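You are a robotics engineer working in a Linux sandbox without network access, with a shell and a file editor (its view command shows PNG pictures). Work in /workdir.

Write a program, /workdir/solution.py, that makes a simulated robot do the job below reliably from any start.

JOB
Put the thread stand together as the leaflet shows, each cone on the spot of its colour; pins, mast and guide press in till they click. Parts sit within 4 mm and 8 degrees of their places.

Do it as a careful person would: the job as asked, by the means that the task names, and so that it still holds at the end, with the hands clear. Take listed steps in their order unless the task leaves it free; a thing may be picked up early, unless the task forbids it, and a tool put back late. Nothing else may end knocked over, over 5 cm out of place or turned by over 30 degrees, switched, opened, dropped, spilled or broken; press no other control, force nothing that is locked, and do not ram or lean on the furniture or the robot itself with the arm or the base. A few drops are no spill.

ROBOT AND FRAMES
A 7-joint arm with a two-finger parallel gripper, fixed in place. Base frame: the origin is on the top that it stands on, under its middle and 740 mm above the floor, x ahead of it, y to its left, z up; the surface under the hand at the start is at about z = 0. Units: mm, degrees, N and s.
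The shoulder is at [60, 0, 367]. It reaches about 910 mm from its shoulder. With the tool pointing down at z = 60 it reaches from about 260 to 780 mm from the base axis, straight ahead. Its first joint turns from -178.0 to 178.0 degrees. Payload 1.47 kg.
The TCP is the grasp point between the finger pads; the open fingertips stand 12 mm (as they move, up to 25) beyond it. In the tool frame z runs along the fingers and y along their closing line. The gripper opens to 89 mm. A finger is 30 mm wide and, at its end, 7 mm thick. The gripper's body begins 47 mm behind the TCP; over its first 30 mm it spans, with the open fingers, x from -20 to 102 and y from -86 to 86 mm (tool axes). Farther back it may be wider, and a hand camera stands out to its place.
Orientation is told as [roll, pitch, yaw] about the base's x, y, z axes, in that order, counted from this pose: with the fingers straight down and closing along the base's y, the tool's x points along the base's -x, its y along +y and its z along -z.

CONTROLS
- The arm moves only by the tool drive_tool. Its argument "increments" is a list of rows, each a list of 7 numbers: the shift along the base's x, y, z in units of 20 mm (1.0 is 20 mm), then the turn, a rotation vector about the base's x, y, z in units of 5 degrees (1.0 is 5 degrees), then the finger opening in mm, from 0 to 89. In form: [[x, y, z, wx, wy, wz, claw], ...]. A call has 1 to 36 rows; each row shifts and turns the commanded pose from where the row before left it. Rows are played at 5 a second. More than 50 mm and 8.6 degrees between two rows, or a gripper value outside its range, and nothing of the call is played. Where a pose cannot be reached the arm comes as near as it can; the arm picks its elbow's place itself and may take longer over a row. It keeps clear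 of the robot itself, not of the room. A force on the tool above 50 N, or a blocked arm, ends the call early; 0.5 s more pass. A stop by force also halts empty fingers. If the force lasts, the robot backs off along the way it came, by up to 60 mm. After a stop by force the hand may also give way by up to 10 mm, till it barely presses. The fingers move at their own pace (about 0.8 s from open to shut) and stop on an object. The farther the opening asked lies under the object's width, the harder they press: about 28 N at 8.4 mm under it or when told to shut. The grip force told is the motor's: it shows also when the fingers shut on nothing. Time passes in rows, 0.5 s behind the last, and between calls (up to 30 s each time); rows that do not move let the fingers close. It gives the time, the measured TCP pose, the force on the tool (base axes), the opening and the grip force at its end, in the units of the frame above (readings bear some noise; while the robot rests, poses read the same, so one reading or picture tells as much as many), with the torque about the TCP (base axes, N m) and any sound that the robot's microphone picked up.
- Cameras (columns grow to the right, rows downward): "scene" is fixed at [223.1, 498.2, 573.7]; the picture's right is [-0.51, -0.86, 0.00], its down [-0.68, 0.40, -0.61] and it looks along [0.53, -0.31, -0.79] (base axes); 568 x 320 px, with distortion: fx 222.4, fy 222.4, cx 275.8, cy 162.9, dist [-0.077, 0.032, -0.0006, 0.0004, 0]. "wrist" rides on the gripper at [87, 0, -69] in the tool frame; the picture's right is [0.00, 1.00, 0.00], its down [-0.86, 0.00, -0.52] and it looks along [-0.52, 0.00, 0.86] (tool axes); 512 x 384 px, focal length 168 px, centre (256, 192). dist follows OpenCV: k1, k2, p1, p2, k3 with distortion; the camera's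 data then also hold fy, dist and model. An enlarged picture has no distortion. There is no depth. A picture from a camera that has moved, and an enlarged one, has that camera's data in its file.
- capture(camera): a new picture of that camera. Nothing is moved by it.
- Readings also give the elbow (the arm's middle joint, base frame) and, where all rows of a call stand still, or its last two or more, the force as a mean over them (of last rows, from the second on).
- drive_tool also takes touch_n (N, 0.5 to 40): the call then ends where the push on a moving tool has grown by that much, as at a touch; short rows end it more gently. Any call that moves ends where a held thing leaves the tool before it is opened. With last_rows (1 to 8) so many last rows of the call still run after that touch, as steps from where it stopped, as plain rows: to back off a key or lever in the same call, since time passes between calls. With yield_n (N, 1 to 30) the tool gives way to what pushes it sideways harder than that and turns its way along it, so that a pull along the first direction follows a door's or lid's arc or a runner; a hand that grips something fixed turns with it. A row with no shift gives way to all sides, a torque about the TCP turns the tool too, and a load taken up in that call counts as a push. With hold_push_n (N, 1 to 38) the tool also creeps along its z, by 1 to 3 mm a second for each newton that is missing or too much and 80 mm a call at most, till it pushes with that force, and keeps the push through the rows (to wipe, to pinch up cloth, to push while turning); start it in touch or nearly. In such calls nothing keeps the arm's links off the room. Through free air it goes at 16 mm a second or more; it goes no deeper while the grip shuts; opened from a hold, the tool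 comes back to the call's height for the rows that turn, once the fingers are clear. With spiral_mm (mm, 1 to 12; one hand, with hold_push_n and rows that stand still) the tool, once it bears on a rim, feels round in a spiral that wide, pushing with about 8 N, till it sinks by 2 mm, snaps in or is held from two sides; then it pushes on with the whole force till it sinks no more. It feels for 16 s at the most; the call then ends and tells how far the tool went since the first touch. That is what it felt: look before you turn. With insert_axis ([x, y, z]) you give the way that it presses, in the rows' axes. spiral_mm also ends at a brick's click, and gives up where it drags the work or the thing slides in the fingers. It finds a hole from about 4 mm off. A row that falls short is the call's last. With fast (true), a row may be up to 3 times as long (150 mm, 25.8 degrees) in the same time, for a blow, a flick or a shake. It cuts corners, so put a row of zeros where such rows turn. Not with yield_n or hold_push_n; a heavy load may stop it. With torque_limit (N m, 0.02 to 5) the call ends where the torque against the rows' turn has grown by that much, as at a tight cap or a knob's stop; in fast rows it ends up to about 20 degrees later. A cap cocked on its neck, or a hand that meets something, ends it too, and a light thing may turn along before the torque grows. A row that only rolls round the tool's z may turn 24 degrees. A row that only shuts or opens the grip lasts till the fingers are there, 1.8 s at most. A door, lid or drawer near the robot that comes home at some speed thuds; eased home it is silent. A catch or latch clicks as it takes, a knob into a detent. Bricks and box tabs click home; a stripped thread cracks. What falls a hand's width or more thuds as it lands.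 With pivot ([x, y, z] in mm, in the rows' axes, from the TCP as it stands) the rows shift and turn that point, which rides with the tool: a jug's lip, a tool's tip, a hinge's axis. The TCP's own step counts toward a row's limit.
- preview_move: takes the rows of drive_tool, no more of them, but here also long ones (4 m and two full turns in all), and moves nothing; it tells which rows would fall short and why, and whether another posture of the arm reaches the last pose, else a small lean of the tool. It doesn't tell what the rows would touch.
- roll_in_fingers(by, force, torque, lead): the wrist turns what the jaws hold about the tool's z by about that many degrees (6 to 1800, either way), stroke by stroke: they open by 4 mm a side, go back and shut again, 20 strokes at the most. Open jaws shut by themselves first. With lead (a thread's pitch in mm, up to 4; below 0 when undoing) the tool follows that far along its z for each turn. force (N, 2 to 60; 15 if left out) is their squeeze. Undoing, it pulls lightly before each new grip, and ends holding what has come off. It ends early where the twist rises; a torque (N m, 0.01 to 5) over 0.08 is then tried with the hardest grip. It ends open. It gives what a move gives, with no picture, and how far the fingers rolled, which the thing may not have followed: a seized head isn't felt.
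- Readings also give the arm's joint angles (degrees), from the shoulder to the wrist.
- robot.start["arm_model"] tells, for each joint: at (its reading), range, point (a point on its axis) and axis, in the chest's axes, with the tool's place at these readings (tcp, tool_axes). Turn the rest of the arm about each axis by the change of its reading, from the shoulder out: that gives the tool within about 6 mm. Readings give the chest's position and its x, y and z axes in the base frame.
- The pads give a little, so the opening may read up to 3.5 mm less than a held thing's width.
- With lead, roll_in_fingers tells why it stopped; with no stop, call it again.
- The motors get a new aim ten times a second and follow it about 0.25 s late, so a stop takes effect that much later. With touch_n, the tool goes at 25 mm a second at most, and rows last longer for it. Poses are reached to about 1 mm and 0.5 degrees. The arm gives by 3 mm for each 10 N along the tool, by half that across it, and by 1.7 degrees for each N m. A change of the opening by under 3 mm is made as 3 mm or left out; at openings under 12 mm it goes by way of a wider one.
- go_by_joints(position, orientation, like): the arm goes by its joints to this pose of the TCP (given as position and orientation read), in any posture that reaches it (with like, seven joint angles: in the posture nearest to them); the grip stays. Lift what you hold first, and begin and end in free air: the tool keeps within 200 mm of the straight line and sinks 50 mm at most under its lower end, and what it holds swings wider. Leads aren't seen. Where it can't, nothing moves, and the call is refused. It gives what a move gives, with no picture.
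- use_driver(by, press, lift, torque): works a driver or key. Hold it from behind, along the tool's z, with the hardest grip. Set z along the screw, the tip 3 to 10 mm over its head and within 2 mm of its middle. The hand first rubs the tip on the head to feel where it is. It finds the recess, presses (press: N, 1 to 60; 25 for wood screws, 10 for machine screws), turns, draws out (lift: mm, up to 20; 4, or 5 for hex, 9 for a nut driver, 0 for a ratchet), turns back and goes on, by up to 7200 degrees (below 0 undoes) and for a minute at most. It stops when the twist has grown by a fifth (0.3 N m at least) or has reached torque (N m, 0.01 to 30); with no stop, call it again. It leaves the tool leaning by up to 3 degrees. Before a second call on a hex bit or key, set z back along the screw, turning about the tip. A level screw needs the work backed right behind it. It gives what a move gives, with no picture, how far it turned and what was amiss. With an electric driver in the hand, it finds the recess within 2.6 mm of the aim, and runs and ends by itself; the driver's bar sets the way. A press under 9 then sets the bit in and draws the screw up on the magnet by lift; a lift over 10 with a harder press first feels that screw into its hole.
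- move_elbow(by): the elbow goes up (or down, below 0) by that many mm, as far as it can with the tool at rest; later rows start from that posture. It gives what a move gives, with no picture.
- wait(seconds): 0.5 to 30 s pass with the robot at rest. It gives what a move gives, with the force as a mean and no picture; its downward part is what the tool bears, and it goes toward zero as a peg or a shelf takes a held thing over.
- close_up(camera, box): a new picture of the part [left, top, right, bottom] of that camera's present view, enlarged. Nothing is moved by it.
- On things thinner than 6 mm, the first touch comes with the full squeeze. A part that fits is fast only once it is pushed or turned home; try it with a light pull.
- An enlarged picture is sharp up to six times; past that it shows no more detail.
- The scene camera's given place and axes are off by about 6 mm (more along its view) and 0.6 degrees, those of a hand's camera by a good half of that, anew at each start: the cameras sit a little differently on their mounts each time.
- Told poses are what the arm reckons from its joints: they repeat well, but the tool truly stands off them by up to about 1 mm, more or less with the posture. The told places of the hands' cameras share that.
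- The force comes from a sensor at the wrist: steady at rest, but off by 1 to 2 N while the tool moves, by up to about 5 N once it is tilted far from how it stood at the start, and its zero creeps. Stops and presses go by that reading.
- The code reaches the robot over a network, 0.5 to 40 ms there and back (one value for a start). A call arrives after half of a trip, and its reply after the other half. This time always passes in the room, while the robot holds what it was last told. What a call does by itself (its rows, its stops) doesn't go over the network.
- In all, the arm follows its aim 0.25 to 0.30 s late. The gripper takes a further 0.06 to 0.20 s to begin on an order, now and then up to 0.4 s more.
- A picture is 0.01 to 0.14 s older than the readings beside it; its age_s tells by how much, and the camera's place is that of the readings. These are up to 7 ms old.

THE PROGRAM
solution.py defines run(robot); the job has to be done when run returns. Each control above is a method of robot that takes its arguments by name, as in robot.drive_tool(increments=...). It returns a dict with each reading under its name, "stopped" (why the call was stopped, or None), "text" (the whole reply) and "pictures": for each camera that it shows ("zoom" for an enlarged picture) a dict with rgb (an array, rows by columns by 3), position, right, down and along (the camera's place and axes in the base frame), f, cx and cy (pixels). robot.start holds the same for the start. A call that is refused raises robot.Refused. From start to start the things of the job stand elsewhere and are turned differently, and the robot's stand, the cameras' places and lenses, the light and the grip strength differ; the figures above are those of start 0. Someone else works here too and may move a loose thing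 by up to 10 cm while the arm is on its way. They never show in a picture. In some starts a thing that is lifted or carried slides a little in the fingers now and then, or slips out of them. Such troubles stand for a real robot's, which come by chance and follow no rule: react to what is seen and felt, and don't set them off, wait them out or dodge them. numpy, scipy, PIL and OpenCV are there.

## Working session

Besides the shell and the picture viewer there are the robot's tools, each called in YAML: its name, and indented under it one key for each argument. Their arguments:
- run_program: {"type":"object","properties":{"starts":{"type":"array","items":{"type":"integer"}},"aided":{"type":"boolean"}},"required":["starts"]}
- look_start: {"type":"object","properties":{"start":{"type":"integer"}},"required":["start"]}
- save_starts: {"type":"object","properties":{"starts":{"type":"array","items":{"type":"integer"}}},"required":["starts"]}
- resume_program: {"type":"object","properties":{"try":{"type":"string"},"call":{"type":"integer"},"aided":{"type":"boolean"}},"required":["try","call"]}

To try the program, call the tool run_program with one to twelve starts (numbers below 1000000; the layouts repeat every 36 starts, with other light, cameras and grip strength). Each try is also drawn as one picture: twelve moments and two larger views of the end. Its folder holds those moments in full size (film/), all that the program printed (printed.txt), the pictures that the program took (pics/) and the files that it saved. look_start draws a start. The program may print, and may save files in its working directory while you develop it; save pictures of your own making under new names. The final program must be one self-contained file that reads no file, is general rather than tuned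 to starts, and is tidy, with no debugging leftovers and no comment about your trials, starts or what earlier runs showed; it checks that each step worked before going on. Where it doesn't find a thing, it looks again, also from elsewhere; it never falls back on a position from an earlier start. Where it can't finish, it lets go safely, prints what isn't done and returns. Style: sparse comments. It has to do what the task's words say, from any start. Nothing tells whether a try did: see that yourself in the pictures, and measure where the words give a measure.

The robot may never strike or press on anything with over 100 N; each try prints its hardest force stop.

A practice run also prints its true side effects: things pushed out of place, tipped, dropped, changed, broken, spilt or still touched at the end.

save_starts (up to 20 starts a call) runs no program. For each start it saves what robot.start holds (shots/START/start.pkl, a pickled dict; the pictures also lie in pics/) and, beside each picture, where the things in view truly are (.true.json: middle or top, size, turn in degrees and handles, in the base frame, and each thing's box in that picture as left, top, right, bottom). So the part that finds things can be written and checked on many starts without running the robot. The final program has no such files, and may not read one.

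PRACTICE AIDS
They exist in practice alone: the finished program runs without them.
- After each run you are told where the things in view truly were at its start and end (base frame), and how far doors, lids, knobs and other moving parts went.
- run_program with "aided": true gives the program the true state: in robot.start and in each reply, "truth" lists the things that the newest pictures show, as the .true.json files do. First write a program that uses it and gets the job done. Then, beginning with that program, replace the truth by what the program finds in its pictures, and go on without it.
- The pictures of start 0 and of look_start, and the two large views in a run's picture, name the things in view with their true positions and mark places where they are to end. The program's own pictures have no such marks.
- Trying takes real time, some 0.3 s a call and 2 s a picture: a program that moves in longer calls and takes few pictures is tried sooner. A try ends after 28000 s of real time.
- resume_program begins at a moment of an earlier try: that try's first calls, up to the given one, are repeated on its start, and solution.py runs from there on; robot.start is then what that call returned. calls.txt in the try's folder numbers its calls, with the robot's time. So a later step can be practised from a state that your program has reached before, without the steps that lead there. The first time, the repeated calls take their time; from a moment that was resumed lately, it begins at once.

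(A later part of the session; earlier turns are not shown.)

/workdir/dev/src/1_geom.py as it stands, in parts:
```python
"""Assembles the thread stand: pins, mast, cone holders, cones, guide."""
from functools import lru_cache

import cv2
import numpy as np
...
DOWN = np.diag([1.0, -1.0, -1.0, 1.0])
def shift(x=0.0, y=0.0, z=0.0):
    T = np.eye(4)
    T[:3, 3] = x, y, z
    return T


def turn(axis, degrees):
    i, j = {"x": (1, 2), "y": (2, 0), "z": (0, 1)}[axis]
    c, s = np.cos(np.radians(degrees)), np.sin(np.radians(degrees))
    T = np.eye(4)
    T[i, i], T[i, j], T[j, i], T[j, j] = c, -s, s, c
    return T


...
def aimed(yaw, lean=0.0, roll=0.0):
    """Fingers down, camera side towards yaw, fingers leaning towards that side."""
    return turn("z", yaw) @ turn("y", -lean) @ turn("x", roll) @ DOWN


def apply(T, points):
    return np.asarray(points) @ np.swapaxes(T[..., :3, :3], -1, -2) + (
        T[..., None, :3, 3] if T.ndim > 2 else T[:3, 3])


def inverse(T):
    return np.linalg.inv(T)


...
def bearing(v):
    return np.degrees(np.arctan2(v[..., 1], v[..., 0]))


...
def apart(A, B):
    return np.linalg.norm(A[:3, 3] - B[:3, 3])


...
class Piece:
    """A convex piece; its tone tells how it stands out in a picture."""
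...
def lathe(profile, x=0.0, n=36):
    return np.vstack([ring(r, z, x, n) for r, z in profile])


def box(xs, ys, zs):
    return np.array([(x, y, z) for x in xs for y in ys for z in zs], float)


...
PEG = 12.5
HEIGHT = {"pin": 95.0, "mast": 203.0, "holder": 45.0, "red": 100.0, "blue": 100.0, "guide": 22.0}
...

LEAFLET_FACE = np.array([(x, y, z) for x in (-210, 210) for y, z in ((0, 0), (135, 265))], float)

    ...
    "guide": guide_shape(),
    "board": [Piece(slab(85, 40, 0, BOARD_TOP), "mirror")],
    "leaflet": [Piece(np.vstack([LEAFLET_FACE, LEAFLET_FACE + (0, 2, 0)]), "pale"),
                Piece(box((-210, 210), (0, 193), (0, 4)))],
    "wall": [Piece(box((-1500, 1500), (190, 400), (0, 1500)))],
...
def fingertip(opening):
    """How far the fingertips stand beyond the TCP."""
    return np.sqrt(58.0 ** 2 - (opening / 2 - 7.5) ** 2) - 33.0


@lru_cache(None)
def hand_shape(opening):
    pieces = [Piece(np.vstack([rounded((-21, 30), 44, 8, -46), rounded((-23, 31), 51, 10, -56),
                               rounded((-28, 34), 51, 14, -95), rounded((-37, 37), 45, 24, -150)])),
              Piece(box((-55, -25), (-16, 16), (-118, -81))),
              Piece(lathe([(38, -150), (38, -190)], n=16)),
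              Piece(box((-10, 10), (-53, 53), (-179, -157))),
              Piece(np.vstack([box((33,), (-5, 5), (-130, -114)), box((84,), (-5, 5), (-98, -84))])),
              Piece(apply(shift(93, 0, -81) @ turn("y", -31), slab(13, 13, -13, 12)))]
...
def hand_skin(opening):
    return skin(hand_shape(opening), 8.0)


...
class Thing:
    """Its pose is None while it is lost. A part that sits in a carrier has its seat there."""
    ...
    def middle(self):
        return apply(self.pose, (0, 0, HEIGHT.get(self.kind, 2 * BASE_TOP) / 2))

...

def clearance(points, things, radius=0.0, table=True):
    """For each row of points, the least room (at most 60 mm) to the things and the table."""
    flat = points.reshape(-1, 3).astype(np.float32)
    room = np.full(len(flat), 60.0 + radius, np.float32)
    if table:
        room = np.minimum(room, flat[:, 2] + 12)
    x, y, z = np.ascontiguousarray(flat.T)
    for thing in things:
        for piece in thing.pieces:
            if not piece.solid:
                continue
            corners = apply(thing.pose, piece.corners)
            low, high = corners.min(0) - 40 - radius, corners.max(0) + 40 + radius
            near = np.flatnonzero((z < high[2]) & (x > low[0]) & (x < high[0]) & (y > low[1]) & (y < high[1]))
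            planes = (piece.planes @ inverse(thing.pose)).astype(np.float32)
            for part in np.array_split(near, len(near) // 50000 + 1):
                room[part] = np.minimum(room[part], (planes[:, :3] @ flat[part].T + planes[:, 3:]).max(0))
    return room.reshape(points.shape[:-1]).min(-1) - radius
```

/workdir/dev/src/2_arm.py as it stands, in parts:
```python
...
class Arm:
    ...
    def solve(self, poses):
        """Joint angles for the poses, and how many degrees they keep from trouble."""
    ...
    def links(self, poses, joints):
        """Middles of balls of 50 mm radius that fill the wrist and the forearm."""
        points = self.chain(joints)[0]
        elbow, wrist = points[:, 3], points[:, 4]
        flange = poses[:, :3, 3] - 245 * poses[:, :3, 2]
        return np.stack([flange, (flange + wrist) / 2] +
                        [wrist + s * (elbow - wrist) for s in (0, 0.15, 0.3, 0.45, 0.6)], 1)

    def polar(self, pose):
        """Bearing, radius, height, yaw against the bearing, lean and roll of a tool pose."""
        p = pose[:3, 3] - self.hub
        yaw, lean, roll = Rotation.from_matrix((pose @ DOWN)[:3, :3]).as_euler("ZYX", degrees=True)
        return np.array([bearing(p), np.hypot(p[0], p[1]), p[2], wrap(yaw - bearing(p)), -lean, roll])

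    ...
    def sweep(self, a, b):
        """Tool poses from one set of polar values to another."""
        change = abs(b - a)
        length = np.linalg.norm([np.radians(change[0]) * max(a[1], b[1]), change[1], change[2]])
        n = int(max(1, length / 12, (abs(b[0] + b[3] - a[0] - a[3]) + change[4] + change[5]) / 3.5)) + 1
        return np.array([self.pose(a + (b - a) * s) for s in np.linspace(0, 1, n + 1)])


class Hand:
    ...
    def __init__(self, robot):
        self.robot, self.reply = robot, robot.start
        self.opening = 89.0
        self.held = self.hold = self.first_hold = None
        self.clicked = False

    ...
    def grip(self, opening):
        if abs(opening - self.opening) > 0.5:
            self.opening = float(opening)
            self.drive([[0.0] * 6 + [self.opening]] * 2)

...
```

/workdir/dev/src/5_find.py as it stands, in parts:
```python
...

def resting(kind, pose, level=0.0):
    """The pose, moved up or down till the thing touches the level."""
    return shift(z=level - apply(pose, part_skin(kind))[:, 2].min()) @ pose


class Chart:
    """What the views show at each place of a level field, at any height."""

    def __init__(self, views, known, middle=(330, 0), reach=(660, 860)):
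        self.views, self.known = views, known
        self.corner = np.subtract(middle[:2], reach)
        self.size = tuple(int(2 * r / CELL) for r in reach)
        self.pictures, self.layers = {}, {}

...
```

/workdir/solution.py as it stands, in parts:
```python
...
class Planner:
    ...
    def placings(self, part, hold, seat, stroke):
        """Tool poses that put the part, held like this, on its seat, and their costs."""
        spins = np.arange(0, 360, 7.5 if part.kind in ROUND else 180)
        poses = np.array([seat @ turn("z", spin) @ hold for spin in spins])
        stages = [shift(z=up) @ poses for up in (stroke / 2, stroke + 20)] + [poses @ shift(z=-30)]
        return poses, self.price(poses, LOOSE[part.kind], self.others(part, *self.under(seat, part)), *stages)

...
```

```bash
cd /workdir; export OMP_NUM_THREADS=1 OPENBLAS_NUM_THREADS=1; cp -r dev/src dev/src_v1
python3 - <<'E'
p='/workdir/dev/src/1_geom.py'; s=open(p).read()
s=s.replace("for y, z in ((0, 0), (135, 265))]","for y, z in ((0, 4.6), (146.5, 256))]")
s=s.replace('''Piece(box((-210, 210), (0, 193), (0, 4)))],''','''Piece(box((-210, 210), (0, 193), (0, 4))), Piece(box((-210, 210), (148, 193), (240, 265)))],''')
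s=s.replace('''return turn("z", yaw) @ turn("y", -lean) @ turn("x", roll) @ DOWN''','''return turn("z", yaw) @ turn("x", roll) @ turn("y", -lean) @ DOWN''')
s=s.replace('''    "board": [Piece(slab''','''    "board": [Piece(slab''')
s=s.replace('''def clearance(points''','''def resting(kind, pose, level=0.0):
    """The pose, moved up or down till the thing touches the level."""
    return shift(z=level - apply(pose, part_skin(kind))[:, 2].min()) @ pose


def halo(thing):
    """The room that a loose thing may take up if it has been moved unseen."""
    around = Thing(thing.kind, shift(*thing.middle[:2]))
    around.pieces = [Piece(lathe([(125, 0), (125, 2 * thing.middle[2])], n=12))]
    return around


def clearance(points''')
open(p,'w').write(s)
p='/workdir/dev/src/2_arm.py'; s=open(p).read()
s=s.replace('''yaw, lean, roll = Rotation.from_matrix((pose @ DOWN)[:3, :3]).as_euler("ZYX", degrees=True)''','''yaw, roll, lean = Rotation.from_matrix((pose @ DOWN)[:3, :3]).as_euler("ZXY", degrees=True)''')
s=s.replace("self.held = self.hold = self.first_hold = None","self.held = self.hold = self.grasp = None")
open(p,'w').write(s)
p='/workdir/dev/src/5_find.py'; s=open(p).read()
a=s.index('def resting'); b=s.index('class Chart')
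s=s[:a]+s[b:]
open(p,'w').write(s)
E
cat > dev/src/3_plan.py <<'E'
# ---------------------------------------------------------------- planning

ROUND = ("pin", "holder", "red", "blue")
RODS = ("pin", "mast")
# Per part: the height on its axis that is gripped from above, and how far beyond the TCP that lies.
TOP_GRIP = {"pin": (66, 6), "mast": (174, 6), "holder": (23, 17), "red": (68, 14), "blue": (68, 14), "guide": (12, 16)}
# From the side: heights, best first, and how far the fingertips' leading corner passes the axis.
SIDE_GRIP = {"pin": ((60, 75, 45, 85, 32), (4.2,)), "mast": ((105, 130, 80, 155, 180, 55), (8, 5.2)),
             "holder": ((27, 34), (15, 10)), "red": ((52, 70, 35), (18, 12)), "blue": ((52, 70, 35), (18, 12))}
# Openings to come with and to let go with, and the widths that tell of a good grip.
OPEN = {"pin": 30, "mast": 36, "holder": 60, "red": 72, "blue": 72, "guide": 52}
LOOSE = {"pin": 24, "mast": 30, "holder": 46, "red": 58, "blue": 58, "guide": 42}
WIDTH = {"pin": (6, 16), "mast": (8, 22), "holder": (22, 40), "red": (33, 56), "blue": (33, 56), "guide": (18, 29)}
# How far a part is lowered onto its seat.
STROKE = {"pin": PEG, "mast": PEG, "holder": 83.0, "red": 78.0, "blue": 78.0, "guide": 16.5}
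# Tilts at which a part is let go on the table, the tilt that it then comes to rest at, and a cost.
LAYINGS = {"pin": ((92, 92, 0),), "mast": ((90, 90, 0),),
           "holder": ((0, 0, 0), (20, 0, 2), (35, 0, 5), (111, 111, 25)),
           "red": ((0, 0, 0), (8, 0, 3), (95.5, 95.5, 25)), "blue": ((0, 0, 0), (8, 0, 3), (95.5, 95.5, 25)),
           "guide": ((0, 0, 0), (15, 0, 3), (90, 90, 25), (105, 90, 28))}
STANDOFF = 65.0


def tilted(kind, degrees):
    """The part on the table at the origin, tilted the way that it falls over."""
    pose = turn("x" if kind == "guide" else "y", degrees) @ shift(z=-HEIGHT[kind] / 2)
    return resting(kind, pose)


class Grasp:
    """The tool's pose in the part's frame as it holds and as it comes, and where along its z it touches."""

    def __init__(self, height, spin, lean, reach, cost, roll=0, firm=True):
        self.hold = shift(z=height) @ aimed(spin, lean) @ shift(z=-reach)
        self.come = self.hold @ shift(z=reach - abs(roll) / 4) @ turn("x", roll) @ shift(z=-reach)
        self.height, self.spin, self.lean, self.reach, self.cost, self.firm = height, spin, lean, reach, cost, firm


@lru_cache(None)
def grasps(kind):
    """Ways to hold a part; the firm ones are good enough for putting it on its seat."""
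    found = []
    spins = range(0, 360, 10 if kind in ROUND else 90 if kind == "mast" else 180)
    height, reach = TOP_GRIP[kind]
    for lean, spin, roll in product(range(-40, 41, 10), spins, (0, -7, 7, -13, 13) if kind == "guide" else (0,)):
        lift = max(0, 16 * abs(np.sin(np.radians(lean))) - 2) if kind in ("guide", "holder") else 0
        cost = (abs(lean) + 2 * abs(roll)) * (0.15 if kind in ("holder", "red", "blue") else 0.3)
        found.append(Grasp(height + lift, spin, lean, reach, cost, roll))
    if kind == "guide":
        return found + [Grasp(17.4, spin, lean, fingertip(22) + 3.5, 8 + abs(abs(lean) - 90) / 40, firm=False)
                        for spin in (90, 270) for lean in range(-180, 180, 10) if abs(lean) > 40]
    heights, depths = SIDE_GRIP[kind]
    for (i, height), (j, depth), lean, spin in product(enumerate(heights), enumerate(depths), range(-130, 131, 10), spins):
        if abs(lean) > 40:
            cos, sin = abs(np.cos(np.radians(lean))), abs(np.sin(np.radians(lean)))
            reach = fingertip(WIDTH[kind][1]) - (depth - 15 * cos) / sin
            found.append(Grasp(height, spin, lean, reach, 8 + 0.8 * i + j + 8 * cos * (kind in RODS), firm=kind in RODS))
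    return found


class Planner:
    def __init__(self, arm, things):
        self.arm, self.things = arm, things
        self.table = None

    def others(self, *skipped):
        return [t for t in self.things if t.pose is not None and t not in skipped]

    def room(self, poses, opening, things, joints=None):
        room = clearance(apply(poses, hand_skin(int(opening))), things)
        if joints is not None:
            room = np.minimum(room, clearance(self.arm.links(poses, joints), things, 50.0) + 5)
        return room

    def price(self, poses, opening, things, *offsets):
        """How ill each tool pose suits, with the poses on its way in; inf where it won't do."""
        cost = np.where((poses[:, 2, 2] < 0.1) & (abs(poses[:, 2, 1]) < 0.4), 0, np.inf)
        for stage in (poses, *offsets):
            good = np.flatnonzero(np.isfinite(cost))
            cost[good[apply(stage[good], hand_corners(int(opening)))[..., 2].min(1) < 0.6]] = np.inf
            good = np.flatnonzero(np.isfinite(cost))
            if not len(good):
                break
            joints, spare = self.arm.solve(stage[good])
            room = np.zeros(len(good))
            if (spare >= 3).any():
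                room[spare >= 3] = self.room(stage[good][spare >= 3], opening, things, joints[spare >= 3])
            strain = 0.5 * np.maximum(0, 12.5 - room) + 0.02 * np.maximum(0, 40 - room) + \
                0.15 * np.maximum(0, 18 - spare) + abs(joints[:, 6]) / 400
            cost[good] = np.where(room > 3, np.maximum(cost[good], strain), np.inf)
        return cost

    def passable(self, path, opening, things, margin, load=None):
        joints, spare = self.arm.solve(path)
        if spare.min() < 1 or abs(np.diff(joints, axis=0)).max() > 35:
            return False
        if load is not None and clearance(load, things).min() < margin:
            return False
        return self.room(path, opening, things, joints).min() >= margin

    def route(self, start, goal, opening, part=None, hold=None):
        """Three legs from start to goal: up, across as low as is safe, and down; None if there is no way."""
        arm, things = self.arm, self.others(part)
        wide = things + [halo(t) for t in things if t.kind in HEIGHT and t.carrier is None]
        carried = None if part is None else apply(hold, part_skin(part.kind))

        def passable(path, margin, among=things, sag=0.0):
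            load = None if part is None else apply(path, carried) - (0, 0, sag)
            return self.passable(path, opening, among, margin, load)

        def way_up(end, height, margin):
            for inward, share in [(0, 0), (25, 0), (60, 0), (40, 1), (110, 0), (90, 1), (170, 0), (170, 1)]:
                out = np.sign(450 - end[1]) * inward * np.eye(6)[1]
                top = end + out
                top[2] = height
                leg = np.concatenate([arm.sweep(end, end + share * out), arm.sweep(end + share * out, top)])
                if passable(leg, margin):
                    return top, leg

        a, b = arm.polar(start), arm.polar(goal)
        ends = self.room(np.array([start, goal]), opening, things)
        if part is not None:
            ends = np.minimum(ends, clearance(apply(np.array([start, goal]), carried), things))
        if apart(start, goal) < 70 and passable(arm.sweep(a, b), min(10, ends.min() - 2)):
            return start[None], arm.sweep(a, b), goal[None]
        for height in np.arange(max(a[2], b[2]), 520, 30):
            up, down = (way_up(end, height, min(room - 1.5, 4)) for end, room in zip((a, b), ends))
            if up is None or down is None:
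                continue
            via = (up[0] + down[0]) / 2
            for radius, lean in product((via[1], np.clip(via[1], 340, 520), 420), {via[4], np.clip(via[4], -20, 20)}):
                via[1], via[4] = radius, lean
                across = np.concatenate([arm.sweep(up[0], via), arm.sweep(via, down[0])])
                if passable(across, 18, wide, 20):
                    return up[1], across, down[1][::-1]
        return None

    def seatings(self, part, hold, seat):
        """Tool poses that put the part, held like this, on its seat: poses, costs, and how far above them to come."""
        stroke = STROKE[part.kind]
        poses = np.array([seat @ turn("z", spin) @ hold for spin in np.arange(0, 360, 7.5 if part.kind in ROUND else 180)])
        below = [t for t in self.others(part) if t.carrier is not None and part.kind != "holder"
                 and np.linalg.norm(t.pose[:2, 3] - seat[:2, 3]) < 10]
        stages = [shift(z=up) @ poses for up in (stroke / 2, stroke + 20)] + [poses @ shift(z=-30)]
        return poses, self.price(poses, LOOSE[part.kind], self.others(part, *below), *stages), stroke + 40

    def free_spots(self, part):
        """A few roomy places on the table."""
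        spots = box(np.arange(-100, 800, 30), np.arange(-700, 700, 30), (20,))
        inside = (np.c_[spots[:, :2], np.ones(len(spots))] @ self.table.T).max(1) < -HEIGHT[part.kind] / 3
        spots = spots[inside]
        merit = clearance(spots[:, None], self.others(part), 0, 150) - abs(np.linalg.norm(spots - self.arm.hub, axis=1) - 460) / 4
        chosen = []
        while len(chosen) < 4:
            chosen.append(shift(*spots[merit.argmax(), :2]))
            merit[np.linalg.norm(spots - spots[merit.argmax()], axis=1) < 70] -= 1000
        return chosen

    def layings(self, part, hold, spots):
        """As seatings, for setting the part down on the table."""
        if part.kind != "guide":
            hold = turn("z", -90 - bearing(hold[:3, 1])) @ hold
        places = [(spot @ turn("z", yaw) @ tilted(part.kind, side * tilt), cost + i / 2)
                  for tilt, _, cost in LAYINGS[part.kind] for side in ((1, -1) if tilt else (1,))
                  for i, spot in enumerate(spots) for yaw in range(0, 360, 30)]
        poses, costs = map(np.array, zip(*places))
        room = clearance(apply(poses, part_skin(part.kind)), self.others(part))
        poses = shift(z=1) @ poses @ hold
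        costs = costs + self.price(poses, LOOSE[part.kind], self.others(part), poses @ shift(z=-STANDOFF))
        return poses, np.where(room > 10, costs, np.inf), 50

    def transfers(self, part, placings, firm):
        """Ways to take the part and put it somewhere, best first: the grasp and the tool's pose above that place."""
        ways = [way for way in grasps(part.kind) if way.firm or not firm]
        picks = part.pose @ np.array([way.come for way in ways])
        costs = self.price(picks, OPEN[part.kind], self.others(part), picks @ shift(z=-STANDOFF / 2),
                           picks @ shift(z=-STANDOFF), shift(z=20) @ picks)
        costs += [way.cost for way in ways] + (0 if part.upright else 15 * abs(picks[:, 2, 1]))
        options, known = [], {}
        for i in np.argsort(costs)[:np.isfinite(costs).sum()]:
            if len(options) >= 12 and costs[i] > sorted(o[0] for o in options)[11]:
                break
            way = ways[i]
            key = (way.height, way.lean, way.reach, part.kind in ROUND or way.spin)
            if key not in known:
                known[key] = placings(way.hold)
            puts, prices, above = known[key]
            for j in np.argsort(prices)[:min(3, np.isfinite(prices).sum())]:
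                travel = abs(self.arm.polar(picks[i])[3] - self.arm.polar(puts[j])[3])
                options.append((costs[i] + prices[j] + travel / 400, way, shift(z=above) @ puts[j]))
        return [option[1:] for option in sorted(options, key=lambda option: option[0])]


E
python3 - <<'E'
p='/workdir/dev/src/1_geom.py'; s=open(p).read()
s=s.replace("from functools import lru_cache\n","from functools import lru_cache\nfrom itertools import product\n")
s=s.replace('''@lru_cache(None)
def part_skin''','''@lru_cache(None)
def hand_corners(opening):
    points = hand_skin(opening)
    return points[ConvexHull(points).vertices]


@lru_cache(None)
def part_skin''')
a=s.index('def clearance')
s=s[:a]+'''def clearance(points, things, radius=0.0, far=None):
    """For each row of points, the least room to the things and the table; with far, to the things alone."""
    flat = points.reshape(-1, 3).astype(np.float32)
    room = np.minimum(60 + radius, flat[:, 2] + 12) if far is None else np.full(len(flat), far, np.float32)
    reach = (far or 40) + radius
    x, y, z = np.ascontiguousarray(flat.T)
    for thing in things:
        for piece in thing.pieces:
            if not piece.solid:
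                continue
            corners = apply(thing.pose, piece.corners)
            low, high = corners.min(0) - reach, corners.max(0) + reach
            near = np.flatnonzero((z < high[2]) & (x > low[0]) & (x < high[0]) & (y > low[1]) & (y < high[1]))
            planes = (piece.planes @ inverse(thing.pose)).astype(np.float32)
            for part in np.array_split(near, len(near) // 50000 + 1):
                room[part] = np.minimum(room[part], (planes[:, :3] @ flat[part].T + planes[:, 3:]).max(0))
    return room.reshape(points.shape[:-1]).min(-1) - radius


'''
open(p,'w').write(s)
E
cat dev/plantest.py dev/tworld.py dev/truth.py; tail -c 200 dev/src/2_arm.py | cat -A | tail -4; python3 -c "
import pickle; s=pickle.load(open('/workdir/shots/0/start.pkl','rb')); print(s['arm_model']['range'])"
```

```text
import sys,time,pickle; sys.path.insert(0,'/workdir/dev')
from truth import truth
for f in ('src/1_geom','src/2_arm','src/3_plan','tworld'): exec(open(f'/workdir/dev/{f}.py').read())
print(len(hand_skin(60)))
for s in map(int,sys.argv[1:]):
    st=pickle.load(open(f'/workdir/shots/{s}/start.pkl','rb')); arm=Arm(st)
    things=[from_truth(t) for L in truth(s).values() for t in L]
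    K=lambda k:[t for t in things if t.kind==k]
    if not K('board'): things.append(Thing('board',K('mast')[0].pose@shift(-60,0,-9)))
    if K('leaflet'): things.append(Thing('wall',K('leaflet')[0].pose))
    things.append(Thing('stand',np.eye(4)))
    P=Planner(arm,things); B=K('base')[0].pose
    pins=sorted(K('pin'),key=lambda p:-apart(p.pose,K('mast')[0].pose))
    seq=[(pins[0],64,8.5),(pins[1],-64,8.5),(K('mast')[0],0,8.5)]+[(h,x,21) for h,x in zip(K('holder'),(64,-64))]+[(K('red')[0],64,25),(K('blue')[0],-64,25),(K('guide')[0],0,200)]
    cur=arm.pose([0,330,400,90,0,0]); out=[]; t0=time.time()
    for part,x,z in seq:
        seat=B@shift(x,0,z); o=P.transfers(part,seat,STROKE[part.kind]); r='NONE'
        for n,(c,pick,put,hold) in enumerate(o[:10]):
            r1=P.route(cur,pick@shift(z=-STANDOFF),GRIP[part.kind][2])
            r2=r1 and P.route(shift(z=30)@pick,shift(z=STROKE[part.kind]+35)@put,LOOSE[part.kind],part,hold)
            if r2:
                r=f"{c:.1f}/{arm.polar(pick)[4]:.0f}"+(f"#{n}" if n else ''); cur=shift(z=STROKE[part.kind]+35)@put; break
            r='NOROUTE'+('1' if not r1 else '2')
        out.append(part.kind[:2]+' '+r); part.pose=seat; part.seat=1
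    print(s,' | '.join(out),f'{time.time()-t0:.0f}s',flush=True)
# dev helper: things from truth lists
def from_truth(t,red_dir=None):
    k={'thread stand base':'base','cone holder':'holder','red thread cone':'red','blue thread cone':'blue','spool pin':'pin','stand mast':'mast','thread guide':'guide','leaflet':'leaflet','parts board':'board'}[t['name']]
    c=t['centre']; T=shift(c[0],c[1],t['foot_top_z'][0])@turn('z',t['yaw'])
    if k=='leaflet': T=T@shift(0,-96.5,0)
    return Thing(k,T)
import json,glob,pickle,numpy as np
def truth(s):
    th={}
    for c in ('scene','wrist'):
        for t in json.load(open(f'/workdir/shots/{s}/pics/000_{c}.true.json'))['things']:
            th.setdefault((t['name'],tuple(t['centre'])),t)
    T={}
    for t in th.values(): T.setdefault(t['name'],[]).append(t)
    return T
            return False$
        return not self.reply["stopped"]$
$
$
[[-175.0, 175.0], [-116.0, 118.0], [-175.0, 175.0], [-3.0, 181.0], [-175.0, 175.0], [-95.0, 178.0], [-175.0, 175.0]]
```

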